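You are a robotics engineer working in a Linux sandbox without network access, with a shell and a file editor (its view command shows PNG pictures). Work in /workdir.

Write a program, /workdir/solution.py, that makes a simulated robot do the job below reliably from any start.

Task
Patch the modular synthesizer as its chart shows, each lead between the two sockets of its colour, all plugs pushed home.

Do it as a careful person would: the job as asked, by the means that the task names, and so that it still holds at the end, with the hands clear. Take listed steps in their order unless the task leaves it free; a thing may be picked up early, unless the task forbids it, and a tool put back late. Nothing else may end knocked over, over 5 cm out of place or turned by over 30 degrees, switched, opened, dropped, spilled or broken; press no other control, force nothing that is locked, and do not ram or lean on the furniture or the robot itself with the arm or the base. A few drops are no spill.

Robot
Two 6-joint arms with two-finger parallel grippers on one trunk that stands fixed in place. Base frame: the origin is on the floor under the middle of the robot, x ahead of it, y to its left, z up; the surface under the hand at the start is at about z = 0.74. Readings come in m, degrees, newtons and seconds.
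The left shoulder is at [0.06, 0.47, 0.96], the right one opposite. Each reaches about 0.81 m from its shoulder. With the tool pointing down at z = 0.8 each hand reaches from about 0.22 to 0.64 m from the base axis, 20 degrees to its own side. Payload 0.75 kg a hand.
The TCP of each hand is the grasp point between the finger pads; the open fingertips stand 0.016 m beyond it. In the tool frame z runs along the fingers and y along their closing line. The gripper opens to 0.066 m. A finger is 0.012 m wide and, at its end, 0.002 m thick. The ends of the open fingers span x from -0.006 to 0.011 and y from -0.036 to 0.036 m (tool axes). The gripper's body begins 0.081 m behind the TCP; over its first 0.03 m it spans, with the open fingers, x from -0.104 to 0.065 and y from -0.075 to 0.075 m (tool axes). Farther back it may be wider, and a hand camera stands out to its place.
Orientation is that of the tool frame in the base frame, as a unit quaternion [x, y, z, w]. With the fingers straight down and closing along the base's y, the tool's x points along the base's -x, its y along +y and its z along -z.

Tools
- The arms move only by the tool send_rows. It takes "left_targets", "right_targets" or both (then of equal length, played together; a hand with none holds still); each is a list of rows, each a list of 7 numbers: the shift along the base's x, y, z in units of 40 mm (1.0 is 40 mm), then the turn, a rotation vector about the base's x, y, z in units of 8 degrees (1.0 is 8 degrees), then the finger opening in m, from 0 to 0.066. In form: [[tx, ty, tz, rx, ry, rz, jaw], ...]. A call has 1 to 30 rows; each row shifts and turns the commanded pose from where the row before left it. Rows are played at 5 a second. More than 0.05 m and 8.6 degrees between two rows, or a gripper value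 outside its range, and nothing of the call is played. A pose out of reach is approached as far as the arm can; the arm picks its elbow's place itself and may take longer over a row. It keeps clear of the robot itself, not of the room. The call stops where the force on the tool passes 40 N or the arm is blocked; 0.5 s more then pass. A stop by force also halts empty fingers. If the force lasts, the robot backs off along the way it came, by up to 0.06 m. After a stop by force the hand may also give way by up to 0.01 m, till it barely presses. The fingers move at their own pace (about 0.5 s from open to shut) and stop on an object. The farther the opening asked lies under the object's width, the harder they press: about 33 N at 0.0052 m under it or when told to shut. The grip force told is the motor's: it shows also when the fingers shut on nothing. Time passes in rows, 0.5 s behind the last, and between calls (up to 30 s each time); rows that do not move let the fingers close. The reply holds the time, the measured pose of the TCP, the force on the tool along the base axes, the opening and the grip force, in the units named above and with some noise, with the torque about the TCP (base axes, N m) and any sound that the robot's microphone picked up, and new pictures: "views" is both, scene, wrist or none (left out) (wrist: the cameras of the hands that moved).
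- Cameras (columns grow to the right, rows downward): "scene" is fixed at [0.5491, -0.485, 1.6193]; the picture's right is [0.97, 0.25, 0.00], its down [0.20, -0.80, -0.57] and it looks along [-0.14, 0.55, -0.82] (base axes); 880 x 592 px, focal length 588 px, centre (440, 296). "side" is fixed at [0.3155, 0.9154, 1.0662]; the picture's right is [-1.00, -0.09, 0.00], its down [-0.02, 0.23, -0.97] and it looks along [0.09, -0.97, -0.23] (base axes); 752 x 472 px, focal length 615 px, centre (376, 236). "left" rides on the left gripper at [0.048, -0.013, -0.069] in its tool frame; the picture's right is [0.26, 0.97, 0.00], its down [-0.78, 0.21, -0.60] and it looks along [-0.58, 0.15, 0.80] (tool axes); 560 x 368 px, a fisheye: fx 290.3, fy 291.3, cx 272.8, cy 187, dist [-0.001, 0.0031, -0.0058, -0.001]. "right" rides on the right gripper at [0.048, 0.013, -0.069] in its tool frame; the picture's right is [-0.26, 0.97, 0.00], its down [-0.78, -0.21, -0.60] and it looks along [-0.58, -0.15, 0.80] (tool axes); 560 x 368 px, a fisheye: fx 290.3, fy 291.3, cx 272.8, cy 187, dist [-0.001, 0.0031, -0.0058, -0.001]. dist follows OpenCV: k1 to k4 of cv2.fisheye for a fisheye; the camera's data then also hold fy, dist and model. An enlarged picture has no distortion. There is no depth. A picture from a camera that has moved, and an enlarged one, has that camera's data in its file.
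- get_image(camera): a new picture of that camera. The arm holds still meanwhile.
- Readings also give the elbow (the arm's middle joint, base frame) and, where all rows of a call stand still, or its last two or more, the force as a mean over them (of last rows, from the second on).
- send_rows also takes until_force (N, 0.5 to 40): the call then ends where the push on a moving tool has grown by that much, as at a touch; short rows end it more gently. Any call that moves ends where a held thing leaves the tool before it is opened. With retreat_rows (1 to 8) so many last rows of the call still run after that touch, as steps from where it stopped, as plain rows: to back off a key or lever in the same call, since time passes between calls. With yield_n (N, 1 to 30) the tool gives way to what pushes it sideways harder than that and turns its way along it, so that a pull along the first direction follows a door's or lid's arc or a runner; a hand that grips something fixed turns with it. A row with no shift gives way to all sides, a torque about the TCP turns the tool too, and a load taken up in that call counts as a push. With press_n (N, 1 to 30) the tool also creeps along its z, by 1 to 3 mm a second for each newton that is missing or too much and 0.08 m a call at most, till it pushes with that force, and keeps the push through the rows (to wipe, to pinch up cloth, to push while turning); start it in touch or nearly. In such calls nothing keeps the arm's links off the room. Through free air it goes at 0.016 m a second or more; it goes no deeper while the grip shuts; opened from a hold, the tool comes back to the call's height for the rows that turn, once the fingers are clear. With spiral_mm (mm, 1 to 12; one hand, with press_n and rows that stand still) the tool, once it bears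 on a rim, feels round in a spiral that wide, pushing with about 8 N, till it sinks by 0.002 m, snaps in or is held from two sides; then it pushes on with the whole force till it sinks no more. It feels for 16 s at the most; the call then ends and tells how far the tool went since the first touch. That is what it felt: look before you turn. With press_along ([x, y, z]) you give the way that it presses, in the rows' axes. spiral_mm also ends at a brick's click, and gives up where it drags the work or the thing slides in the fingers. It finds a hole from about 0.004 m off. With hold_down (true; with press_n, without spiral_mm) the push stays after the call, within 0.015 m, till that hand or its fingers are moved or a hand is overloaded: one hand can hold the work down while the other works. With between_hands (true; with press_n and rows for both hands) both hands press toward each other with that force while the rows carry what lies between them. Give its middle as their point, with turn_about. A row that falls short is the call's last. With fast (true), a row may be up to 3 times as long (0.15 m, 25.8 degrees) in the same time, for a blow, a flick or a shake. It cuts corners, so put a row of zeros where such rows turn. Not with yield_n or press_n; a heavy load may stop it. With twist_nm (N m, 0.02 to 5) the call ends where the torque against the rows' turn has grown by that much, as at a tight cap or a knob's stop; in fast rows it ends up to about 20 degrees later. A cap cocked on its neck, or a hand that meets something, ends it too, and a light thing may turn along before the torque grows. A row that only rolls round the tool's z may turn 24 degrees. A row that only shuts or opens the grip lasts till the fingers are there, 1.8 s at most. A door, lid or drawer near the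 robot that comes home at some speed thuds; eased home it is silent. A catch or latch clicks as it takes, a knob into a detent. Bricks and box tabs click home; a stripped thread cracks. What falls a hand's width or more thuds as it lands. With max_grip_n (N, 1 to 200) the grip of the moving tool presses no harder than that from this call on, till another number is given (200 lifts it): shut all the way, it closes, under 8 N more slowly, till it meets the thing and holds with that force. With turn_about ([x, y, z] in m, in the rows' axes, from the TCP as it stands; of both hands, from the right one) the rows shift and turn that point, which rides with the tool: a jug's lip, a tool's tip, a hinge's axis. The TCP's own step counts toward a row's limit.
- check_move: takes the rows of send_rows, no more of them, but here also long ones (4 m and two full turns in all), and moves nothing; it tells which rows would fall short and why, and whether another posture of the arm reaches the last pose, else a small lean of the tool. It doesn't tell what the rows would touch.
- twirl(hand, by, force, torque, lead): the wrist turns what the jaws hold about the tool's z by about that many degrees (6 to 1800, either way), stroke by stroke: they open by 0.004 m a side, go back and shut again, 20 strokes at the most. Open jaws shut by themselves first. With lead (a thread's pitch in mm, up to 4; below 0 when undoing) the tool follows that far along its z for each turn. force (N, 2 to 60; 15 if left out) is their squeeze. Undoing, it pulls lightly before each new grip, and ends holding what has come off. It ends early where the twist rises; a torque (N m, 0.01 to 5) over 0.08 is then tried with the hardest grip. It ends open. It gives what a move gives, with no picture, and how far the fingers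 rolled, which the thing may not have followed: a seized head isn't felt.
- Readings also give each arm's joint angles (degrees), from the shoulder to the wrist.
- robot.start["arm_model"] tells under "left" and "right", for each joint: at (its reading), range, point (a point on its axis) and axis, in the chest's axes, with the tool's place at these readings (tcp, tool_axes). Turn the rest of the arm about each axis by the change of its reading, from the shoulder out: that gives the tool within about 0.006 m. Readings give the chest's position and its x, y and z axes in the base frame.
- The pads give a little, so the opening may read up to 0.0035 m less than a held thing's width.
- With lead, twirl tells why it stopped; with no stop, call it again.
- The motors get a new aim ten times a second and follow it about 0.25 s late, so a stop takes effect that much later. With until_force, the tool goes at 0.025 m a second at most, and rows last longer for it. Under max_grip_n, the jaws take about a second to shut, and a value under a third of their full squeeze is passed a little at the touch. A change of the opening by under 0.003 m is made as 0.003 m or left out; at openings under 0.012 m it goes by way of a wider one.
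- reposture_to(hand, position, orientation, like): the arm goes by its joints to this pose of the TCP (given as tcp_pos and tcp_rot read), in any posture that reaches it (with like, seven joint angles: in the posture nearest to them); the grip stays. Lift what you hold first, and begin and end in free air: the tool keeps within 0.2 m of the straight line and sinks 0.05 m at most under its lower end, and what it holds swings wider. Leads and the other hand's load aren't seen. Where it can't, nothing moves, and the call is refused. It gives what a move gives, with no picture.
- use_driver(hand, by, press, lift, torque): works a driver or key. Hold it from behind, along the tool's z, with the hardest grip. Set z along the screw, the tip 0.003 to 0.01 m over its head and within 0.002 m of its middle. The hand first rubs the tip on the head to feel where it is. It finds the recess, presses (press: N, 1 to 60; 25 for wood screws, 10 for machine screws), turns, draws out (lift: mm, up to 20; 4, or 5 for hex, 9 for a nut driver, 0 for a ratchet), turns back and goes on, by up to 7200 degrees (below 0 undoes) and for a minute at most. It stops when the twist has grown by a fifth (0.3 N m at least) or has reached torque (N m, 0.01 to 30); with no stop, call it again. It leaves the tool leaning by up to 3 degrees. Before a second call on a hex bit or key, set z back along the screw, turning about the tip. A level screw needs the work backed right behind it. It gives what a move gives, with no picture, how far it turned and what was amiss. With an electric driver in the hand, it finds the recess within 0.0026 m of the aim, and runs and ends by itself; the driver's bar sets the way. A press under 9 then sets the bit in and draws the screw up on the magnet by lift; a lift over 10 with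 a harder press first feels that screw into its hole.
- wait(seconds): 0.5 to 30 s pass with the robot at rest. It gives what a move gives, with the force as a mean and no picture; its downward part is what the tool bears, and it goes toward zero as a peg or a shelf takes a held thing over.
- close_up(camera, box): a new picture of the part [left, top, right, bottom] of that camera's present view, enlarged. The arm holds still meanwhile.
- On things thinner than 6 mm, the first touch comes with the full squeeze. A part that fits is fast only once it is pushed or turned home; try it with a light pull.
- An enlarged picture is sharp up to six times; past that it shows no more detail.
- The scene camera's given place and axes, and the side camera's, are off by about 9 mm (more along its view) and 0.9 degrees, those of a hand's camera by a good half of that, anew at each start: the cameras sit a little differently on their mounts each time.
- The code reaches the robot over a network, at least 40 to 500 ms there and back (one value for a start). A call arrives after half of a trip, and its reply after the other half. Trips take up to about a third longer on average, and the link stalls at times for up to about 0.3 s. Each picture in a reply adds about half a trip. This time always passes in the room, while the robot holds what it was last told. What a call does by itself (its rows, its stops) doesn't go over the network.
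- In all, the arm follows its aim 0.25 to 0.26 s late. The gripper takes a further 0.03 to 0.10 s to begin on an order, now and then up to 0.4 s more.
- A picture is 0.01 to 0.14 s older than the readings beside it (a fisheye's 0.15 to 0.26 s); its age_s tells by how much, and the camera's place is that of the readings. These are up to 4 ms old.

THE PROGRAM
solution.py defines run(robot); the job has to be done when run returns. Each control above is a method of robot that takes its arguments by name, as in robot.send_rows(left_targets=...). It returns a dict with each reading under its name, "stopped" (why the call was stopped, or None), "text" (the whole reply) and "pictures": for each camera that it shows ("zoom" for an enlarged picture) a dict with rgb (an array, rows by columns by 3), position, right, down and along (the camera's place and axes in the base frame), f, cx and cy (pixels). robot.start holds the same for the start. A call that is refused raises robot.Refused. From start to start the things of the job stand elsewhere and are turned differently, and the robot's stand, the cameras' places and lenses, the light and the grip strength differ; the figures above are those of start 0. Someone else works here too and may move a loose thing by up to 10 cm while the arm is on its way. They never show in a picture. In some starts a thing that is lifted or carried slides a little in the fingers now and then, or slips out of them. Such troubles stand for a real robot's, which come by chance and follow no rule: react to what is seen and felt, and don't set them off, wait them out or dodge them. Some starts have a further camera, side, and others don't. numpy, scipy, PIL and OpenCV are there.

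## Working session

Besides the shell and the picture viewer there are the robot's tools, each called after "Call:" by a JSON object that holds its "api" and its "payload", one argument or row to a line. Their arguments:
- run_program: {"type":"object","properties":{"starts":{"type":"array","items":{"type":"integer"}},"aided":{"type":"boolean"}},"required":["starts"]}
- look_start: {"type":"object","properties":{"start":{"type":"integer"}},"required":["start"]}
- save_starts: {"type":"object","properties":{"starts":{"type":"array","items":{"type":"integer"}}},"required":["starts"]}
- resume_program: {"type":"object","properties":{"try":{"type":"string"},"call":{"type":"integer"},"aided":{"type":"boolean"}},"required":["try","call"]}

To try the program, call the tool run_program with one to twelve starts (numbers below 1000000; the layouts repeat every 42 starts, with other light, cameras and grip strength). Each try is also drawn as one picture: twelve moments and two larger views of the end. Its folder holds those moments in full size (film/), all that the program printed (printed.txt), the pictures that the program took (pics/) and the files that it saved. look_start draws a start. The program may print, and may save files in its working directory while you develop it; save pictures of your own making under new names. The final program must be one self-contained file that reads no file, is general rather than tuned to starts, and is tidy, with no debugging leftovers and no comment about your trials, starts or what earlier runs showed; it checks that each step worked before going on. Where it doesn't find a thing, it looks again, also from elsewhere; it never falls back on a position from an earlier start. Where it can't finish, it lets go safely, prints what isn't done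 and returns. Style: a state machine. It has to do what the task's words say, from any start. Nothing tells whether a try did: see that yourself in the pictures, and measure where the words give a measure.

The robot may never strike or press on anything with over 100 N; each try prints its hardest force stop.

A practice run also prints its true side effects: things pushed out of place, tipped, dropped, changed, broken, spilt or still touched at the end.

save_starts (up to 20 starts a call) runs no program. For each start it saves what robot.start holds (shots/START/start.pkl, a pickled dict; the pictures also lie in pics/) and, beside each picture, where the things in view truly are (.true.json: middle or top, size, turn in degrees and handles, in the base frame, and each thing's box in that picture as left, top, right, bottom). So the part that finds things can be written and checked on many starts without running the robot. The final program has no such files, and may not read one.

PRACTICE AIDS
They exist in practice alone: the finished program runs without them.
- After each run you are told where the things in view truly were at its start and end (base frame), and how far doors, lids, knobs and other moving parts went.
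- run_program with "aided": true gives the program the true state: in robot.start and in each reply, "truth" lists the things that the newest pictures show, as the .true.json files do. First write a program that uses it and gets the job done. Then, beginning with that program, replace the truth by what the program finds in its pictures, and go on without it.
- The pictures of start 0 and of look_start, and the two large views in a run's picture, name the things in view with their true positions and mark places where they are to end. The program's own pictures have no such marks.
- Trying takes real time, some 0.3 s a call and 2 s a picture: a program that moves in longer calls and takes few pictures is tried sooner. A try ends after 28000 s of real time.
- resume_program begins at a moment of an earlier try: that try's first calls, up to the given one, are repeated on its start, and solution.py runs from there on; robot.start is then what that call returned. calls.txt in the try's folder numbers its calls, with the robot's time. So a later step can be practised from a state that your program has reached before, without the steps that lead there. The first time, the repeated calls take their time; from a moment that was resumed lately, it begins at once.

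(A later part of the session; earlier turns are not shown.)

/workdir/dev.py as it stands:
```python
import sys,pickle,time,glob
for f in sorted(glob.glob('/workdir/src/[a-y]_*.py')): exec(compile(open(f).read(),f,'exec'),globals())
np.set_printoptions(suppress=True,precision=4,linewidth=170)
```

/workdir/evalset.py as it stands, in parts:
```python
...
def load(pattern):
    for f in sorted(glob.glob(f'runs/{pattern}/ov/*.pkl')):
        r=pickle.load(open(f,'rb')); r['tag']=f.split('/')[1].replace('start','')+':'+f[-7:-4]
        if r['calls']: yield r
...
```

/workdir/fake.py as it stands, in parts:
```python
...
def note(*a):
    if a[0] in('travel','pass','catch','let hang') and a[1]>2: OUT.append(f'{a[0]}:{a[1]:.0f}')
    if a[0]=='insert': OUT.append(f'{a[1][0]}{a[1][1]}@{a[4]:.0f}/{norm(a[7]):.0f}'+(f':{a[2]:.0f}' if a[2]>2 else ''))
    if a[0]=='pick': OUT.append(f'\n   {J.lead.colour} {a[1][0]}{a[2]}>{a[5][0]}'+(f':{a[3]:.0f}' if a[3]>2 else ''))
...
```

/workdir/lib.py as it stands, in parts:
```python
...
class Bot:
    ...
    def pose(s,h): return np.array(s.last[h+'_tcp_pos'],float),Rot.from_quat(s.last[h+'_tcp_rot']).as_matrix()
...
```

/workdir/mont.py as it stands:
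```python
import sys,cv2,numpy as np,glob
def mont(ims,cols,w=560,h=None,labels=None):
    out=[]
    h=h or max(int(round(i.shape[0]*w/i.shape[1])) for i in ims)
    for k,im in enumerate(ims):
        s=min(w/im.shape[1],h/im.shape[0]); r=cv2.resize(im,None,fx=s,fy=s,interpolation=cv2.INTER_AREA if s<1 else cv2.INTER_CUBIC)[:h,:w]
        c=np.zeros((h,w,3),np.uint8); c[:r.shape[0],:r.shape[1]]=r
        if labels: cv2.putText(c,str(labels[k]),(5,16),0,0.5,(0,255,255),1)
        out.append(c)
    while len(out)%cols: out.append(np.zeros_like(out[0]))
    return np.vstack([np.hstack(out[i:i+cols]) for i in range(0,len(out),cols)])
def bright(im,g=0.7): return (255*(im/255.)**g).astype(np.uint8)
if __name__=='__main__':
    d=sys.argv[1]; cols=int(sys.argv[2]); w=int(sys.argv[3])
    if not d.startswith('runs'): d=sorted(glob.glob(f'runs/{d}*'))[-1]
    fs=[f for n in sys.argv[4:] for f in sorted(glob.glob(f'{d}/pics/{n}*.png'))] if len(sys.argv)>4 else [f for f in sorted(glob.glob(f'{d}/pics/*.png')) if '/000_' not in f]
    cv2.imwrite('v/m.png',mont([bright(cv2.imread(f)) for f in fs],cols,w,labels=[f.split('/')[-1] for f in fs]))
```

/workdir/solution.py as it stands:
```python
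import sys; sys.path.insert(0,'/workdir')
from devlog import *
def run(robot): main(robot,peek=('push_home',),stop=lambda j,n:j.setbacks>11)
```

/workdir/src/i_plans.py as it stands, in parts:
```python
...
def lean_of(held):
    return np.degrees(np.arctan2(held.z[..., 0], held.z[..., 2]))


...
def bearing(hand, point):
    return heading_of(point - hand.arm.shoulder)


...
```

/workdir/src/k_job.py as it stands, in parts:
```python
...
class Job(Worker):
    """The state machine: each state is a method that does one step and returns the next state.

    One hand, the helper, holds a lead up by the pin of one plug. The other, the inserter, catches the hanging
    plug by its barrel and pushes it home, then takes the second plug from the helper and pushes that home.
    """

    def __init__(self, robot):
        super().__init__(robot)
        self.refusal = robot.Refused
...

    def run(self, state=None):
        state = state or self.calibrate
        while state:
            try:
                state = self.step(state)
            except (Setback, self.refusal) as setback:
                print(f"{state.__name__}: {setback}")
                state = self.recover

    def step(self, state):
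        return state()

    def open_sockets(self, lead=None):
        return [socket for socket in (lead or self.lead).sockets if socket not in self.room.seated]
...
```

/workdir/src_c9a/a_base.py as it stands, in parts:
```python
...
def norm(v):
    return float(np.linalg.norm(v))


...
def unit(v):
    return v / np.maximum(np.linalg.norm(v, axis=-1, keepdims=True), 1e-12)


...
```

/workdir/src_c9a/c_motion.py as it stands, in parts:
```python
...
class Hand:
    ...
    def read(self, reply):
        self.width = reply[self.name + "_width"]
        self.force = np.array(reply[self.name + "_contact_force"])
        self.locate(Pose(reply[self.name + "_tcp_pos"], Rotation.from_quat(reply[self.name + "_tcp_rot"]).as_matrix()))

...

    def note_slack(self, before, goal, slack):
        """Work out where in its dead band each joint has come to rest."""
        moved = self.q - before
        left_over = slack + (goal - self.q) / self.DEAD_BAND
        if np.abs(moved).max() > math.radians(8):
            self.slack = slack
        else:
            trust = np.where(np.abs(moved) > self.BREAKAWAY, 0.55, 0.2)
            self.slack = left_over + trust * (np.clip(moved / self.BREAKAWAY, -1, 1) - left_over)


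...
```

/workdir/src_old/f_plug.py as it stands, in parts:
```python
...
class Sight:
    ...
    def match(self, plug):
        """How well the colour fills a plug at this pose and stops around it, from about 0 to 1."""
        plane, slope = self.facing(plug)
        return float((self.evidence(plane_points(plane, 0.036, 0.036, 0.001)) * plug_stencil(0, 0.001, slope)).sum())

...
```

```bash
cd /workdir && cat > build.py <<'EOF'
"""Concatenate src/ into the final program: python3 build.py [out]"""
import glob,re,sys,ast
HEAD='''"""Patch the modular synthesizer as its chart shows.

The hands' cameras find the panel and read the chart. For each lead, one hand lifts it by the pin of a plug; the other
catches the hanging plug by its barrel, guides it into its socket by sight and pushes till it snaps home, then takes
the second plug from the first hand and does the same. The state machine is the class Job, at the end of the file.

Lengths are in metres, forces in newtons; angles are in degrees, but for joint angles and rotation vectors.
"""
'''
TITLES={'b':'Kinematics','c':'Motion','e':'Fingers and edges in pictures','f':'Plugs in pictures','g_panel':'The panel in pictures',
        'g_sheet':'The chart in pictures','h':'Clearance and routes','i':'Plans','j':'Skills','k':'The state machine'}
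parts=[]
for f in sorted(glob.glob('/workdir/src/[a-y]_*.py')):
    name=f.split('/')[-1][:-3]; s=open(f).read().strip('\n')
    s='\n'.join(l for l in s.split('\n') if not re.match(r'\s*note\(',l))
    t=TITLES.get(name) or TITLES.get(name[0])
    parts.append((f'# {"-"*4} {t} {"-"*(110-len(t))}\n\n' if t else '')+s)
s=HEAD+'\n\n\n'.join(parts)+'\n\n\ndef run(robot):\n    Job(robot).run()\n'
def sub(a,b):
    global s
    assert s.count(a)==1,(a,s.count(a)); s=s.replace(a,b)
sub('''    def step(self, state):
        return state()

''','')
sub('state = self.step(state)','state = state()')
sub('''    def run(self, state=None):
        state = state or self.calibrate
''','''    def run(self):
        state = self.calibrate
''')
ast.parse(s); assert 'note(' not in s.replace('note_slack(','')
open(sys.argv[1] if len(sys.argv)>1 else '/workdir/solution.py','w').write(s)
print(len(s.split('\n')),'lines, longest',max(map(len,s.split('\n'))))
EOF
python3 build.py /tmp/final.py && python3 -m pyflakes /tmp/final.py 2>&1 | head; for s in runs/032_start*; do echo == $s; grep '!!' $s/notes.txt; done
```

```text
2017 lines, longest 143
python3.13: No module named pyflakes
== runs/032_start10
!! 74 catch: the left hand does not get at the barrel
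!! 166 push_home: stopped in row 4 (left hand): the force on the tool passed its limit at 40 N (the readings are from after the stop); the commanded pose is now the measured one
!! 535 catch: the left hand does not get at the barrel
== runs/032_start11
== runs/032_start12
!! 266 push_home: stopped in row 14 (left hand): the force on the tool passed its limit at 40 N (the readings are from after the stop); the commanded pose is now the measured one
!! 432 push_home: stopped in row 13 (left hand): the force on the tool passed its limit at 40 N (the readings are from after the stop); the commanded pose is now the measured one
!! 435 push_home: stopped in row 13 (left hand): the force on the tool passed its limit at 40 N (the readings are from after the stop); the commanded pose is now the measured one
!! 526 catch: the left hand does not get at the barrel
!! 549 catch: the left hand does not get at the barrel
!! 556 catch: the hanging plug cannot be seen
!! 561 catch: the hanging plug cannot be seen
== runs/032_start13
!! 208 hand_over: the left hand did not arrive
!! 214 hand_over: stopped in row 5 (left hand): the force on the tool passed its limit at 40 N (the readings are from after the stop); the commanded pose is now the measured one
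!! 622 push_home: stopped in row 13 (right hand): the force on the tool passed its limit at 40 N (the readings are from after the stop); the commanded pose is now the measured one
== runs/032_start14
!! 136 find_hole: the pin does not find the hole
!! 268 push_home: stopped in row 13 (right hand): the force on the tool passed its limit at 40 N (the readings are from after the stop); the commanded pose is now the measured one
!! 531 pick: the left hand does not get at the barrel
!! 829 hand_over: the left hand does not get at the barrel
!! 835 hand_over: stopped in row 12 (left hand): the force on the tool passed its limit at 40 N (the readings are from after the stop); the commanded pose is now the measured one
!! 847 hand_over: the plug slipped out of the right hand
== runs/032_start15
!! 193 push_home: stopped in row 14 (left hand): the force on the tool passed its limit at 40 N (the readings are from after the stop); the commanded pose is now the measured one
!! 284 push_home: stopped in row 13 (right hand): the force on the tool passed its limit at 40 N (the readings are from after the stop); the commanded pose is now the measured one
!! 392 find_hole: another cord lies under the plug
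!! 400 insert: the plug has shifted in the fingers
!! 438 push_home: stopped in row 13 (right hand): the force on the tool passed its limit at 40 N (the readings are from after the stop); the commanded pose is now the measured one
!! 742 push_home: stopped in row 14 (left hand): the force on the tool passed its limit at 40 N (the readings are from after the stop); the commanded pose is now the measured one
== runs/032_start17
!! 122 find_hole: the right hand cannot reach its aim
!! 209 find_hole: the pin does not find the hole
!! 499 find_hole: another cord lies under the plug
!! 522 find_hole: another cord lies under the plug
!! 673 push_home: stopped in row 13 (left hand): the force on the tool passed its limit at 40 N (the readings are from after the stop); the commanded pose is now the measured one
!! 775 catch: the left hand does not get at the barrel
!! 799 catch: the left hand does not get at the barrel
!! 819 catch: the left hand does not get at the barrel
!! 837 catch: the left hand does not get at the barrel
== runs/032_start18
!! 55 pick: the left hand does not get at the pin
!! 243 catch: the right hand missed the barrel
!! 730 find_hole: another cord lies under the plug
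!! 749 find_hole: another cord lies under the plug
!! 777 find_hole: another cord lies under the plug
== runs/032_start19
!! 47 pick: the white plug is not where it was expected
!! 470 push_home: the plug has not snapped home
!! 487 push_home: stopped in row 7 (left hand): the force on the tool passed its limit at 40 N (the readings are from after the stop); the commanded pose is now the measured one
!! 495 push_home: stopped in row 7 (left hand): the force on the tool passed its limit at 40 N (the readings are from after the stop); the commanded pose is now the measured one
!! 554 catch: the left hand missed the barrel
!! 659 pick: stopped in row 1 (right hand): the force on the tool passed its limit at 40 N (the readings are from after the stop); the commanded pose is now the measured one
== runs/032_start20
== runs/032_start21
!! 49 pick: the white plug is not where it was expected
!! 199 hand_back: the plug in the right hand cannot be seen
!! 211 hand_back: the left hand missed the pin
!! 228 hand_back: the left hand missed the pin
!! 235 hand_back: the plug in the right hand cannot be seen
!! 258 pick: stopped in row 1 (right hand): the force on the tool passed its limit at 40 N (the readings are from after the stop); the commanded pose is now the measured one
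!! 604 hand_back: the plug in the right hand cannot be seen
!! 611 hand_back: the plug in the right hand cannot be seen
!! 623 hand_back: the left hand missed the pin
!! 637 hand_back: the left hand missed the pin
!! 719 push_home: stopped in row 14 (right hand): the force on the tool passed its limit at 40 N (the readings are from after the stop); the commanded pose is now the measured one
!! 747 insert: stopped in row 15 (right hand): the force on the tool passed its limit at 40 N (the readings are from after the stop); the commanded pose is now the measured one
== runs/032_start9
!! 499 catch: the left hand does not get at the barrel
```

```bash
cd /workdir && cat sb.py calls.py pics.py t46.py; ls runs/032_start19
```

```text
"sb.py RUN pattern [lines]: notes before each setback that matches"
import sys,glob,re
run,pat=sys.argv[1:3]; k=int(sys.argv[3]) if len(sys.argv)>3 else 99
for f in sorted(glob.glob(f'runs/{run}*/notes.txt')):
    L=open(f).read().split('\n')
    for i,l in enumerate(L):
        if l.startswith('!!') and re.search(pat,l):
            j=i
            while not re.match(r'\d+ ',L[j]): j-=1
            print('==',f.split('/')[1],L[j]); print('\n'.join(x[:130] for x in L[max(j+1,i-k):i+1]))
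from dev import *
import sys
L=pickle.load(open(glob.glob(f'runs/{sys.argv[1]}/log.pkl')[0],'rb'))
for n,name,k,r in L:
    if int(sys.argv[2])<=n<=int(sys.argv[3]) and 'clock' in r and name!='close_up':
        print(n,name,r['clock'],{a[0]:len(v) for a,v in k.items() if a.endswith('targets')},(r['stopped'] or '')[:50],r['text'].split('clock')[0][:200].strip(),r.get('heard',''),[(a,b) for a,b in r.items() if not a.startswith(('left','right','chest','stopped')) and a not in('text','clock','heard')])
        for h in HANDS:
            if h+'_targets' in k or len(sys.argv)>4: print('    ',h[0],r[h+'_tcp_pos'],[round(a) for a in r[h+'_joint angles']],r[h+'_contact_force'],r[h+'_width'])
import cv2,glob,sys
from mont import mont
# pics.py cols width run:ov:1-3,5 ...
fs=[]
for a in sys.argv[3:]:
    run,kind,rs=a.split(':'); r,_,s=run.partition('_'); d=sorted(glob.glob(f'runs/{r}_start{s or "*"}'))[-1]
    for x in rs.split(','):
        suffix=x[-1] if x[-1] in 'ab' else ''; x=x.rstrip('ab'); lo,_,hi=x.partition('-')
        for n in range(int(lo),int(hi or lo)+1): fs+=sorted(glob.glob(f'{d}/{kind}/{n:03d}{suffix}*.jpg'))
cv2.imwrite('v/m.png',mont([cv2.imread(f) for f in fs],int(sys.argv[1]),int(sys.argv[2]),labels=[f.split('/')[1][9:]+':'+f.split('/')[-1][:-4] for f in fs])); print(len(fs))
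"pushes: table"
from dev import *
import re,sys
class Refused(Exception): pass
for d in sorted(glob.glob(f'runs/{sys.argv[1]}*')):
    L=pickle.load(open(d+'/log.pkl','rb')); byn={n:(name,k,r) for n,name,k,r in L}
    T=open(d+'/notes.txt').read().split('\n')
    for i,l in enumerate(T):
        m=re.match(r'(\d+) push_home (\w+)',l)
        if not m: continue
        n=int(m[1]); j,*_=pickle.load(open(f'{d}/cp/{n}.pkl','rb')); h=j.lead.inserter; s=j.open_sockets()[0]
        P=[]; after=''
        for x in T[i+1:]:
            if not x.startswith('  '): break
            mm=re.search(r'push (\d+) \[(.*)\] (\d)',x)
            if mm: P.append((int(mm[1]),float(mm[2].split()[2]),int(mm[3])))
            if 'after' in x: after=x.split('after')[1]
        F=[byn[n+1+k][2][h.name+'_contact_force'] for k in range(len(P)) if n+1+k in byn]
        reach=norm((h.pose.p-h.arm.shoulder)[:2])
        print(d[9:],n,m[2][:4],h.name[0],s,f'r{reach:.2f} lean{lean_of(h.held):.0f} hd{(j.lead.heading-bearing(h,h.pose.p)):.0f} tilt{degrees_between(h.plug.z,-UP):.1f}','SNAP' if P and P[-1][2] else '----',' '.join(f'{z:.0f}/{f[2]:.0f}' for (a,z,c),f in zip(P,F)),'xy',[round(v) for v in F[-1][:2]] if F else '',after)
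calls.txt
cp
film
film.png
log.pkl
notes.txt
ov
pics
pk
printed.txt
solution.py
```

```bash
cd /workdir && cp src/k_job.py /tmp/k_job_c10.py && rm -rf src_c10 && cp -r src src_c10 && python3 sb.py 032 'another cord' 6; sed -n '/^4[5-9][0-9] /,/^5[0-1][0-9] /p' runs/032_start19/notes.txt | head -90
```

```text
== 032_start15 379 find_hole orange t=713 real=1341
   140 tip [-0.3 -0.1 -6.3] rings 1.1 panel [-0.2 -0.2 3.6]
   141 held right [16.6 -0.2 28.4] 33.5 0.65 12.7
   141 tip [-0.4 0.3 -10.9] rings 1.0 panel [-0.3 -0.2 3.7]
   142 held right [16.6 -0.3 28.7] 34.0 0.63 12.7
   142 tip [-0.2 0.4 -12.6] rings 1.0 panel [-0.3 -0.2 3.9]
   143 cord at pin 0.28
!! 392 find_hole: another cord lies under the plug
== 032_start17 486 find_hole white t=763 real=1541
   198 tip [-0.4 0.3 -2.3] rings 0.8 panel [1.2 0.8 2.7]
   199 held left [17.0 0.1 24.1] 27.8 0.00 12.2
   199 tip [-0.8 1.2 -8.9] rings 0.8 panel [1.4 0.8 3.0]
   200 held left [17.0 0.1 24.0] 27.8 0.00 12.6
   200 tip [-0.5 1.1 -15.9] rings 0.7 panel [1.5 0.9 3.4]
   201 cord at pin 0.33
!! 499 find_hole: another cord lies under the plug
== 032_start17 509 find_hole white t=792 real=1617
   207 tip [-0.5 0.1 7.8] rings 1.0 panel [0.5 1.2 4.1]
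   208 held left [18.6 0.3 29.2] 30.1 -0.00 12.6
   208 tip [-1.2 2.6 -9.4] rings 0.7 panel [0.9 0.3 3.4]
   209 held left [18.4 0.3 29.4] 29.7 0.04 12.6
   209 tip [-0.7 1.5 -16.1] rings 0.8 panel [1.0 0.4 3.6]
   210 cord at pin 0.37
!! 522 find_hole: another cord lies under the plug
== 032_start18 721 find_hole purple t=1244 real=2309
   264 tip [-0.9 0.1 9.1] rings 1.7 panel [0.0 -1.1 2.2]
   265 held right [14.5 -0.5 22.9] 31.1 0.22 12.3
   265 tip [-1.0 -0.1 -4.2] rings 0.6 panel [-0.5 -1.0 2.9]
   266 held right [14.5 -0.4 22.6] 31.6 0.19 12.3
   266 tip [0.3 0.2 -11.8] rings 0.4 panel [-1.1 -0.9 3.3]
   267 cord at pin 0.45
!! 730 find_hole: another cord lies under the plug
== 032_start18 740 find_hole purple t=1263 real=2369
   271 tip [-0.8 -0.5 9.2] rings 1.0 panel [-0.8 -1.2 3.1]
   272 held right [13.7 -0.5 24.9] 26.1 0.27 12.6
   272 tip [0.8 -0.7 -3.6] rings 1.1 panel [-1.3 -1.2 3.7]
   273 held right [13.4 -0.5 24.5] 26.7 0.22 12.6
   273 tip [1.8 -0.1 -12.8] rings 1.1 panel [-1.7 -0.9 3.8]
   274 cord at pin 0.67
!! 749 find_hole: another cord lies under the plug
== 032_start18 758 find_hole purple t=1282 real=2426
   283 tip [0.6 0.9 7.8] rings 1.1 panel [0.5 -0.6 2.0]
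   284 held right [15.0 -0.5 24.2] 31.4 0.40 12.6
   284 tip [0.1 -0.2 -5.9] rings 1.0 panel [-0.2 -0.5 2.1]
   285 held right [14.8 -0.6 24.2] 30.6 0.32 12.6
   285 tip [0.3 -0.0 -12.4] rings 1.1 panel [-0.1 -0.3 1.9]
   286 cord at pin 0.34
!! 777 find_hole: another cord lies under the plug
450 insert orange t=748 real=1450
   158 insert (2, 1) 0.0 heading -50.8 [-130 254 60.0] aside [-17.0 17.0 0.0]
   159 held left [11.1 0.1 26.3] 21.7 0.54 12.4
455 find_hole orange t=764 real=1486
   160 held left [11.0 0.2 26.8] 22.0 0.55 12.4
   160 tip [-1.7 0.1 14.8] rings 1.5 panel [0.4 0.8 1.3]
   161 held left [10.8 0.3 27.7] 23.0 0.52 12.4
   161 tip [-0.5 0.4 7.4] rings 1.4 panel [0.2 0.9 1.8]
   162 held left [10.5 0.3 28.1] 22.9 0.54 12.4
   162 tip [-0.0 -0.0 -3.9] rings 1.2 panel [0.4 0.8 1.6]
   163 held left [10.4 0.2 28.3] 22.8 0.40 12.4
   163 tip [0.0 -0.6 -11.7] rings 1.4 panel [0.1 0.8 2.0]
   164 cord at pin 0.05
464 push_home orange t=771 real=1508
   164 push 17 [-0.8 0.6 9.0] 0
   164 push 21 [-0.96 1.12 0.20] 0
   164 push 24 [-1.8 2.5 -8.2] 0
!! 470 push_home: the plug has not snapped home
472 recover orange t=787 real=1552
476 regrip orange t=792 real=1558
   166 standing [-0.4 0.1 3.6] 0.55
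   167 take 0.0 [-1.9 -1.6 -2.5] 0.69
   168 take 0.0 [0.0 -1.6 0.6] 0.69
   168 width 14.0
482 push_home orange t=801 real=1589
   168 push 17 [-1.8 0.6 1.4] 0
   168 push 21 [-1.24 0.04 -0.65] 0
   168 push 24 [-1.5 -0.2 -2.4] 0
   168 push 27 [-1.3 -0.3 -2.9] 0
!! 487 push_home: stopped in row 7 (left hand): the force on the tool passed its limit at 40 N (the readings are from after the stop); the commanded pose is now the measured one
489 recover orange t=819 real=1652
491 push_home orange t=821 real=1659
   169 push 17 [-1.8 0.4 -3.1] 0
   169 push 21 [-1.8 0.4 -3.5] 0
   169 push 24 [-1.6 0.2 -3.6] 0
!! 495 push_home: stopped in row 7 (left hand): the force on the tool passed its limit at 40 N (the readings are from after the stop); the commanded pose is now the measured one
497 recover orange t=835 real=1705
499 push_home orange t=838 real=1713
   170 push 17 [-2.1 0.6 -3.8] 0
   170 push 21 [-1.2 -0.1 -5.6] 1
510 pick red t=855 real=1752
```

```bash
cd /workdir && python3 pics.py 4 1600 032_15:ov:143 032_17:ov:201,210 032_18:ov:267,274,286 032_19:ov:164,166,168 032_19:pk:165a,169a,170a
```

```text
12
```

View /workdir/v/m.png

```text
read_image /workdir/v/m.png failed: ret.returncode=1, ret.stderr=b'convert: the picture is 6400x4800 pixels; each side may be at most 4096\n'
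```

```bash
cd /workdir && python3 pics.py 4 400 032_15:ov:143 032_17:ov:201,210 032_18:ov:267,274,286 032_19:ov:164,166,168 032_19:pk:165a,169a,170a
```

```text
12
```

View /workdir/v/m.png

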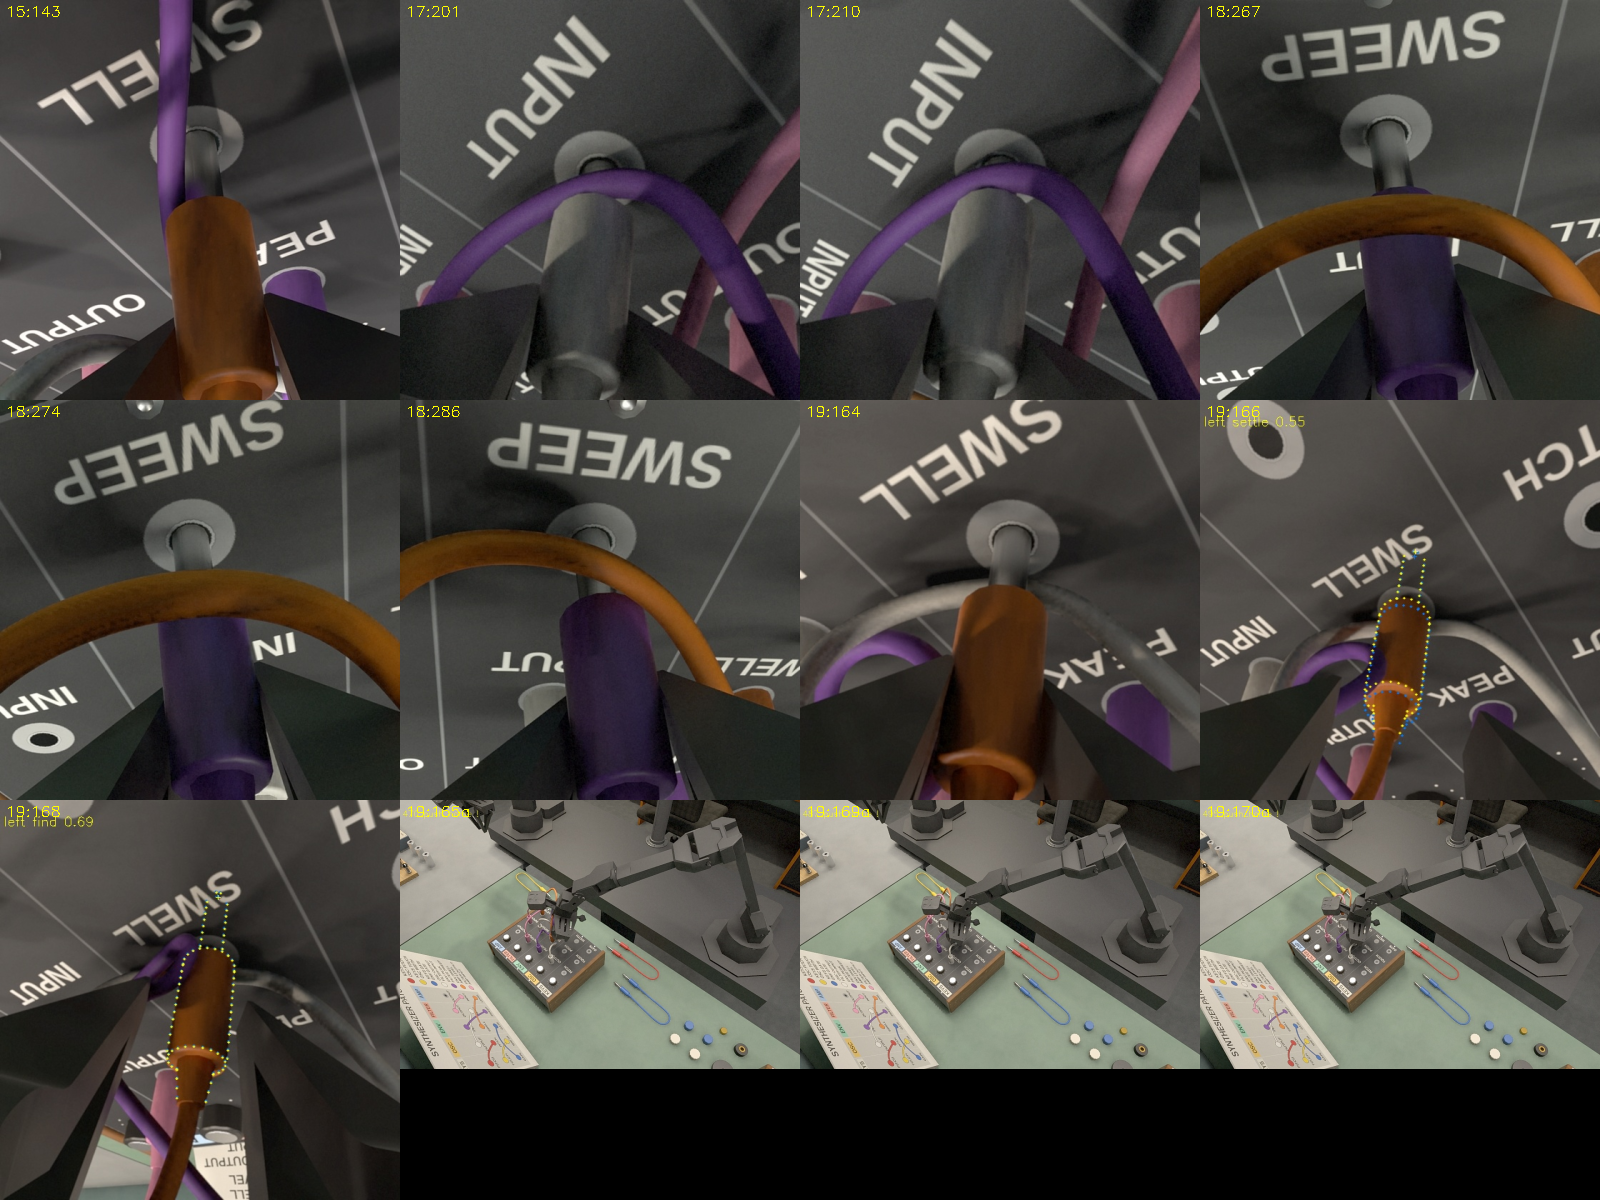

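```bash
cd /workdir && cat > t57.py <<'EOF'
"push stops: forces around them"
from dev import *
import re,sys
class Refused(Exception): pass
for d in sorted(glob.glob(f'runs/{sys.argv[1]}*')):
    L=pickle.load(open(d+'/log.pkl','rb')); byn={n:(name,k,r) for n,name,k,r in L}
    T=open(d+'/notes.txt').read().split('\n')
    for i,l in enumerate(T):
        m=re.match(r'!! (\d+) push_home: stopped in row (\d+)',l)
        if not m: continue
        k=i
        while not re.match(r'\d+ push_home',T[k]): k-=1
        n0=int(T[k].split()[0]); j,*_=pickle.load(open(f'{d}/cp/{n0}.pkl','rb')); h=j.lead.inserter
        rad=unit((h.pose.p-h.arm.shoulder)*(1,1,0)); ax=np.c_[rad,np.cross(UP,rad),UP]
        print(d[9:],n0,'row',m[2],f'r{norm((h.pose.p-h.arm.shoulder)[:2]):.2f} lean{lean_of(h.held):.0f} hd{(j.lead.heading-bearing(h,h.pose.p)):.0f}',
          ' | '.join(f"{np.round(np.array(byn[n][2][h.name+'_contact_force'])@ax).astype(int)} dz{(byn[n][2][h.name+'_tcp_pos'][2]-byn[n0-1][2].get(h.name+'_tcp_pos',byn[n0-2][2].get(h.name+'_tcp_pos',byn[n0-3][2].get(h.name+'_tcp_pos',[0,0,0])))[2])*1e3:.0f} {byn[n][2].get('heard','')}" for n in range(n0+1,int(m[1])+1)))
EOF
python3 t57.py 032; python3 t46.py 032 | awk '{print}' | head -60
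```

```text
start10 161 row 4 r0.63 lean29 hd-1 [2 0 9] dz-15 snap | [1 1 0] dz-15  | [-3  1  0] dz-15  | [ 25   2 -14] dz-11  | [-9 -1  1] dz-6 
start12 265 row 14 r0.63 lean23 hd6 [9 0 1] dz-11 
start12 431 row 13 r0.67 lean38 hd36 [10 -1 -1] dz-8 
start12 434 row 13 r0.67 lean38 hd36 [ 3  1 -2] dz-11 snap
start13 621 row 13 r0.64 lean41 hd49 [-4  1 -1] dz-14 
start14 267 row 13 r0.66 lean40 hd45 [-18   5  -3] dz-12 snap
start15 192 row 14 r0.70 lean44 hd-2 [ 6  0 -1] dz-20 snap
start15 283 row 13 r0.62 lean29 hd52 [ 1  0 -3] dz-19 snap
start15 437 row 13 r0.62 lean29 hd-67 [-3 -1 -1] dz-18 snap
start15 741 row 14 r0.62 lean30 hd53 [-14   4  -3] dz-18 snap
start17 671 row 13 r0.66 lean41 hd44 [-2  3 11] dz-10  | [-15   4  -1] dz-23 snap
start19 482 row 7 r0.56 lean23 hd2 [-6  0 18] dz-3  | [-6  1 22] dz-5  | [-7 -1 25] dz-6  | [-6  0 29] dz-7  | [1 1 0] dz-6 
start19 491 row 7 r0.56 lean23 hd2 [-8  1 20] dz-1  | [-9 -1 24] dz-1  | [-10   1  27] dz-1  | [-1  0  5] dz-1 
start21 718 row 14 r0.64 lean36 hd49 [-13   3  -3] dz-16 
start10 108 whit l (3, 1) r0.68 lean36 hd2 tilt1.0 SNAP -2/12 xy [0, 0] 
start10 161 whit l (1, 0) r0.63 lean29 hd-1 tilt0.6 SNAP 1/9 xy [1, -2] 
start10 233 purp r (2, 0) r0.59 lean30 hd78 tilt1.1 SNAP 0/9 xy [-5, -1] 
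start10 269 purp r (3, 2) r0.48 lean26 hd11 tilt0.9 SNAP 10/6 -1/4 xy [7, 8] 
start10 335 pink r (3, 0) r0.55 lean32 hd64 tilt1.1 SNAP 1/2 -4/18 xy [-3, 0] 
start10 371 pink r (4, 1) r0.48 lean26 hd12 tilt0.4 SNAP 10/9 -0/5 xy [7, 6] 
start10 438 oran r (2, 1) r0.55 lean32 hd-79 tilt0.9 SNAP 3/5 -3/18 xy [-3, -7] 
start10 480 oran r (4, 2) r0.44 lean28 hd6 tilt3.3 SNAP 10/4 2/7 -4/15 xy [3, 3] 
start10 570 red l (0, 0) r0.59 lean37 hd-5 tilt0.7 SNAP 5/5 -2/17 xy [-1, 0] 
start10 614 red l (1, 1) r0.59 lean27 hd29 tilt1.3 SNAP 1/8 xy [3, -4] 
start10 668 yell l (1, 2) r0.56 lean33 hd-10 tilt1.0 SNAP 4/3 -6/14 xy [0, -2] 
start10 711 yell l (0, 1) r0.55 lean27 hd-30 tilt0.6 SNAP 4/4 -1/16 xy [0, -1] 
start10 777 blue l (2, 2) r0.61 lean30 hd59 tilt0.5 SNAP 7/11 -4/12 xy [4, -1] 
start10 814 blue l (0, 2) r0.52 lean25 hd-8 tilt0.7 SNAP 10/8 -1/7 -8/18 xy [0, -2] 
start11 99 whit l (3, 1) r0.57 lean34 hd-9 tilt1.1 SNAP 0/13 xy [1, 0] 
start11 155 whit l (1, 0) r0.53 lean29 hd-2 tilt1.5 SNAP 1/4 xy [8, -7] 
start11 218 purp r (2, 0) r0.60 lean32 hd67 tilt0.8 SNAP 0/13 xy [-3, 0] 
start11 254 purp r (3, 2) r0.52 lean25 hd-2 tilt1.6 SNAP 11/6 2/9 -2/16 xy [3, 3] 
start11 307 pink r (3, 0) r0.56 lean29 hd43 tilt0.2 SNAP 10/8 -1/9 xy [3, 7] 
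start11 354 pink r (4, 1) r0.49 lean27 hd-7 tilt1.5 SNAP 2/2 -2/16 xy [1, 2] 
start11 408 oran l (4, 2) r0.59 lean30 hd71 tilt0.7 SNAP 10/6 -1/8 xy [3, 1] 
start11 463 oran l (2, 1) r0.53 lean30 hd-1 tilt0.5 SNAP 4/2 0/19 xy [0, 0] 
start11 533 red l (0, 0) r0.49 lean36 hd-32 tilt2.4 SNAP 10/8 -0/7 xy [4, -8] 
start11 574 red l (1, 1) r0.49 lean24 hd25 tilt0.5 SNAP 1/6 xy [2, -3] 
start11 629 yell l (1, 2) r0.46 lean32 hd-15 tilt1.2 SNAP 10/6 -0/2 xy [6, -12] 
start11 670 yell l (0, 1) r0.45 lean21 hd-21 tilt1.9 SNAP 6/3 0/16 xy [0, -1] 
start11 737 blue l (2, 2) r0.50 lean33 hd54 tilt1.4 SNAP 9/8 -3/8 xy [7, -5] 
start11 774 blue l (0, 2) r0.42 lean24 hd-21 tilt1.0 SNAP 9/0 6/14 -1/7 -5/16 xy [2, -4] 
start12 124 pink r (3, 0) r0.63 lean22 hd-2 tilt0.4 SNAP 2/9 xy [-2, -3] 
start12 162 pink r (4, 1) r0.55 lean24 hd-0 tilt0.3 SNAP 2/7 xy [7, 5] 
start12 229 purp l (2, 0) r0.66 lean30 hd-3 tilt1.6 SNAP 0/11 xy [3, -2] 
start12 265 purp l (3, 2) r0.63 lean23 hd6 tilt0.6 ----  xy  
start12 270 purp l (3, 2) r0.63 lean23 hd6 tilt1.3 SNAP -0/14 xy [-1, 2] 
start12 329 whit l (3, 1) r0.66 lean30 hd-15 tilt1.7 SNAP 2/13 xy [-2, 1] 
start12 373 whit l (1, 0) r0.62 lean25 hd-6 tilt0.8 SNAP 2/14 xy [-3, 2] 
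start12 431 oran l (4, 2) r0.67 lean38 hd36 tilt0.5 ----  xy  
start12 434 oran l (4, 2) r0.67 lean38 hd36 tilt1.8 ----  xy  
start12 437 oran l (4, 2) r0.67 lean38 hd36 tilt2.1 ----  xy  
start12 472 oran l (2, 1) r0.62 lean25 hd-0 tilt0.4 SNAP 2/4 xy [4, -4] 
start12 612 red l (0, 0) r0.59 lean30 hd-2 tilt0.6 SNAP 12/12 2/9 xy [6, -4] 
start12 661 red l (1, 1) r0.58 lean29 hd17 tilt2.2 SNAP 5/5 0/17 xy [2, 0] 
start12 721 yell l (1, 2) r0.54 lean31 hd21 tilt0.3 SNAP 5/3 1/17 xy [0, 3] 
start12 764 yell l (0, 1) r0.55 lean24 hd-25 tilt1.0 SNAP 1/13 xy [0, 0] 
start12 830 blue l (2, 2) r0.58 lean32 hd48 tilt0.6 SNAP 10/13 -1/12 xy [2, 0] 
start12 867 blue l (0, 2) r0.51 lean22 hd-1 tilt0.8 SNAP 10/7 -0/8 -3/20 xy [-1, 1] 
start13 92 whit l (3, 1) r0.64 lean31 hd-0 tilt1.3 SNAP -1/7 xy [2, -3] 
start13 132 whit l (1, 0) r0.60 lean22 hd-1 tilt0.5 SNAP 1/6 xy [3, -2] 
start13 194 oran l (4, 2) r0.66 lean35 hd16 tilt1.1 SNAP 5/11 -6/18 xy [-2, 5] 
start13 249 oran l (2, 1) r0.60 lean26 hd6 tilt1.0 SNAP 5/8 -2/18 xy [-3, 3] 
start13 314 red l (0, 0) r0.56 lean35 hd-55 tilt1.7 SNAP 4/4 -3/17 xy [-4, -2] 
start13 359 red l (1, 1) r0.56 lean30 hd21 tilt2.0 SNAP 2/3 -4/14 xy [4, -3] 
start13 418 yell l (1, 2) r0.52 lean32 hd3 tilt0.3 SNAP 10/10 -3/5 xy [6, -9] 
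start13 457 yell l (0, 1) r0.52 lean24 hd-20 tilt1.2 SNAP 1/5 xy [3, -4] 
start13 526 blue l (2, 2) r0.56 lean31 hd62 tilt0.5 SNAP -0/4 xy [3, -1] 
start13 562 blue l (0, 2) r0.48 lean28 hd-18 tilt0.5 SNAP 10/6 0/9 -6/15 xy [2, -3] 
start13 621 purp r (2, 0) r0.64 lean41 hd49 tilt0.9 ----  xy  
start13 624 purp r (2, 0) r0.64 lean41 hd49 tilt0.6 SNAP -3/12 xy [0, 3] 
start13 663 purp r (3, 2) r0.54 lean31 hd-42 tilt2.3 SNAP 9/9 -2/10 xy [4, 3] 
start13 722 pink r (3, 0) r0.60 lean29 hd54 tilt1.3 SNAP 1/6 xy [-2, 0] 
start13 773 pink r (4, 1) r0.53 lean31 hd54 tilt0.4 SNAP 1/9 xy [0, 1] 
```

```bash
cd /workdir && python3 sb.py 032 'pick: stopped|hand_over|insert: stopped|cannot reach|pick: the left' 8; python3 calls.py 032_start19 653 660; python3 calls.py 032_start21 253 259
```

```text
== 032_start13 205 hand_over orange t=383 real=618
    70 held right [20.7 -0.3 9.9] -90.6 0.77 4.8
    70 pass 0.0 [465 -17.7 1084] [0.68 0.31 0.66]
!! 208 hand_over: the left hand did not arrive
== 032_start13 212 hand_over orange t=401 real=649
    72 held right [20.5 -0.3 9.6] -92.4 0.70 4.8
    72 pass 0.0 [442 42.5 1022] [0.75 0.20 0.62]
!! 214 hand_over: stopped in row 5 (left hand): the force on the tool passed its limit at 40 N (the readings are from after the st
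== 032_start14 517 pick red t=825 real=1645
   188 lying [329 172 747 -89.9 84.8] [289 173 746 -90.6 82.9]
   188 pick left barrel 0.0 inserter left ((0, 0), (1, 1))
   189 take 55.0 [-0.2 1.6 -56.0] 1.18
   190 take 20.0 [2.3 -1.5 -18.5] 1.08
   191 take 0.0 [5.4 2.6 -2.4] 0.91
   192 take 0.0 [5.4 2.8 -2.4] 0.91
   193 take 0.0 [5.3 3.0 -2.2] 0.94
!! 531 pick: the left hand does not get at the barrel
== 032_start14 816 hand_over blue t=1338 real=2593
   293 held right [-13.1 0.2 10.7] 98.4 0.04 4.8
   293 pass 0.0 [213 -52.2 941] [-0.70 -0.70 0.17]
   294 seen off by [-1.2 2.3 3.5] -2.1
   295 take 20.0 [-11.9 -2.2 -33.3] 0.92
   296 take 0.0 [-7.4 -5.9 -10.1] 0.82
   297 take 0.0 [-5.4 -4.0 -8.2] 0.81
   298 take 0.0 [-5.3 -1.9 -6.2] 0.86
!! 829 hand_over: the left hand does not get at the barrel
== 032_start14 833 hand_over blue t=1363 real=2656
   300 held right [-13.1 0.1 10.8] 96.8 0.06 4.8
   300 pass 0.0 [250 40.3 1016] [-0.89 -0.43 -0.12]
!! 835 hand_over: stopped in row 12 (left hand): the force on the tool passed its limit at 40 N (the readings are from after the s
== 032_start14 839 hand_over blue t=1373 real=2682
   302 held right [-13.9 0.1 10.3] 98.3 -0.00 3.5
   302 pass 0.0 [201 43.1 914] [-0.64 -0.77 -0.01]
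   303 seen off by [3.6 6.1 -11.4] 20.8
   303 pass 0.0 [273 89.9 997] [-0.68 -0.54 0.50]
   304 seen off by [5.1 8.1 -7.3] 9.7
   305 take 20.0 [10.1 -13.3 -29.7] 0.58
!! 847 hand_over: the plug slipped out of the right hand
== 032_start17 72 find_hole pink t=159 real=273
    44 held right [19.8 -0.2 22.2] 49.4 0.59 12.6
    44 tip [0.7 0.4 5.2] rings 2.9 panel [-0.9 0.4 2.3]
    45 held right [19.7 -0.1 22.2] 49.2 0.52 12.6
    45 tip [1.07 -0.01 -0.32] rings 2.6 panel [-0.9 0.3 2.0]
    46 held right [20.1 -0.0 21.7] 50.9 0.54 12.6
    46 tip [0.96 0.26 -0.54] rings 2.6 panel [-0.8 0.1 2.3]
    47 held right [20.1 -0.0 21.8] 51.0 0.57 12.6
    47 tip [-0.8 -2.0 2.3] rings 2.7 panel [-1.1 0.4 2.4]
!! 122 find_hole: the right hand cannot reach its aim
== 032_start18 39 pick purple t=80 real=80
     7 lying [534 133 745 -93.7 54.3] [518 130 746 -80.5 53.5]
    12 lying [518 125 744 -78.7 47.3]
    12 pick left pin 0.0 inserter right ((2, 0), (3, 2))
    13 take 55.0 [-2.5 1.8 -51.2] 0.78
    14 take 20.0 [-0.6 1.6 -20.8] 0.83
    15 take 0.0 [-3.4 4.4 -6.9] 0.80
    16 take 0.0 [-3.2 3.3 -6.8] 0.80
    17 take 0.0 [-3.8 3.7 -8.1] 0.79
!! 55 pick: the left hand does not get at the pin
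== 032_start19 644 pick yellow t=1081 real=2166
   220 lying [223 -199 746 81.4 79.1] [263 -205 746 81.8 76.1]
   220 pick right pin 0.0 inserter left ((1, 2), (0, 1))
   221 take 55.0 [-1.1 0.9 -55.4] 0.85
   222 take 20.0 [0.6 0.3 -19.0] 0.82
   223 take 0.0 [1.2 0.3 -2.6] 0.85
   224 take 0.0 [0.9 -0.2 -3.0] 0.86
   225 take 0.0 [1.4 -1.4 1.7] 0.70
!! 659 pick: stopped in row 1 (right hand): the force on the tool passed its limit at 40 N (the readings are from after the stop);
== 032_start21 246 pick yellow t=477 real=788
    84 lying [250 -218 745 85.8 85.7] [291 -221 746 85.6 82.6]
    84 pick right pin 0.0 inserter left ((1, 2), (0, 1))
    85 take 55.0 [-1.2 -3.6 -55.4] 0.96
    86 take 20.0 [1.8 2.4 -18.6] 1.00
    87 take 0.0 [1.8 1.7 -3.1] 1.06
    88 take 0.0 [0.98 1.15 -1.05] 0.81
!! 258 pick: stopped in row 1 (right hand): the force on the tool passed its limit at 40 N (the readings are from after the stop);
== 032_start21 745 insert white t=1393 real=2496
   262 insert (3, 1) 0.0 heading 137.2 [-8.0 103 155] aside [20.8 -12.0 0.0]
!! 747 insert: stopped in row 15 (right hand): the force on the tool passed its limit at 40 N (the readings are from after the sto
653 send_rows 1098.4 {'r': 3}    [('stops so far', '2, the hardest at 40 N')]
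     r [0.2713, -0.1764, 0.7558] [55, 26, 0, 119, -3, 33, -27] [-8.9, -12.7, 18.3] 0.0189
655 send_rows 1100.0 {'r': 3}    [('stops so far', '2, the hardest at 40 N')]
     r [0.2719, -0.1764, 0.7558] [55, 26, 0, 119, -2, 33, -27] [-8.9, -12.8, 17.8] 0.0175
657 send_rows 1101.7 {'r': 3}    [('stops so far', '2, the hardest at 40 N')]
     r [0.272, -0.1762, 0.7558] [55, 26, 0, 119, -3, 34, -27] [-9.4, -14.4, 24.7] 0.0173
659 send_rows 1103.0 {'r': 2} stopped in row 1 (right hand): the force on the to   [('stops so far', '3, the hardest at 40 N')]
     r [0.2744, -0.1747, 0.7559] [55, 27, 0, 118, -3, 34, -27] [3.9, 5.1, 0.2] 0.011
254 send_rows 492.1 {'r': 3}    []
     r [0.2929, -0.1927, 0.7588] [49, 26, 0, 119, 4, 33, -36] [-9.6, -11.0, 16.1] 0.0183
256 send_rows 494.0 {'r': 3}    []
     r [0.2929, -0.1926, 0.7587] [49, 26, 0, 119, 4, 33, -36] [-12.2, -15.1, 23.7] 0.0183
258 send_rows 495.5 {'r': 2} stopped in row 1 (right hand): the force on the to   [('stops so far', '1, the hardest at 40 N')]
     r [0.2938, -0.1907, 0.7584] [49, 26, 0, 119, 4, 33, -36] [0.3, 1.2, 0.0] 0.0061
```

```bash
cd /workdir && python3 pics.py 4 420 032_13:pk:71,73 032_14:pk:299,301,306 032_14:ov:294,298,305 032_21:pk:263; python3 calls.py 032_start13 205 215 both; python3 calls.py 032_start21 745 748 both
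```

```text
15
207 send_rows 392.4 {'r': 23, 'l': 23}    []
     l [0.3996, 0.0147, 0.9567] [69, 34, 0, 77, -60, 65, 4] [-4.0, 14.4, 0.3] 0.0288
     r [0.5229, -0.0675, 1.0535] [39, 30, 0, 55, 8, 61, -1] [16.2, 12.4, 4.1] 0.0048
208 send_rows 397.7 {'r': 23, 'l': 23}    []
     l [0.4319, 0.0001, 0.9847] [69, 52, 0, 73, -115, 88, -10] [-3.7, 26.2, -16.9] 0.0317
     r [0.4756, -0.0115, 1.102] [44, 24, 0, 60, 13, 51, 2] [13.6, 12.8, 3.8] 0.0048
211 send_rows 399.5 {'l': 1}    []
     l [0.4332, 0.0003, 0.9843] [69, 53, 0, 73, -115, 88, -10] [-3.8, 23.7, -18.7] 0.0298
     r [0.4754, -0.0116, 1.1023] [44, 24, 0, 60, 13, 51, 2] [12.1, 12.2, 4.0] 0.0048
212 send_rows 401.0 {'l': 4}    []
     l [0.4199, 0.0057, 0.9814] [70, 53, 0, 75, -114, 92, -9] [12.5, -4.8, -25.3] 0.0296
     r [0.4754, -0.0116, 1.1027] [45, 24, 0, 60, 13, 51, 2] [12.8, 11.0, 2.6] 0.0048
214 send_rows 405.8 {'r': 17, 'l': 17} stopped in row 5 (left hand): the force on the too   [('stops so far', '1, the hardest at 40 N')]
     l [0.4188, 0.009, 0.9778] [70, 53, 0, 77, -116, 93, -4] [-3.2, 11.5, -3.5] 0.0359
     r [0.4785, -0.0107, 1.1003] [45, 24, 0, 60, 11, 49, 4] [1.8, 3.2, -0.4] 0.0048
746 send_rows 1400.2 {'l': 26}    [('stops so far', '2, the hardest at 40 N')]
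     l [0.3292, 0.3341, 1.024] [30, -12, 0, 110, -5, 80, 31] [7.7, -5.4, 1.5] 0.0258
     r [0.5116, 0.121, 0.9861] [43, 58, 0, 48, 109, 39, 50] [-2.0, 0.2, -0.3] 0.0125
747 send_rows 1405.2 {'r': 21} stopped in row 15 (right hand): the force on the t   [('stops so far', '3, the hardest at 40 N')]
     l [0.3291, 0.3341, 1.0238] [30, -12, 0, 110, -5, 79, 31] [5.0, -2.3, 3.3] 0.0258
     r [0.4775, 0.1014, 1.0013] [40, 57, 0, 43, 90, 56, 19] [-5.2, -3.5, 1.2] 0.0125
```

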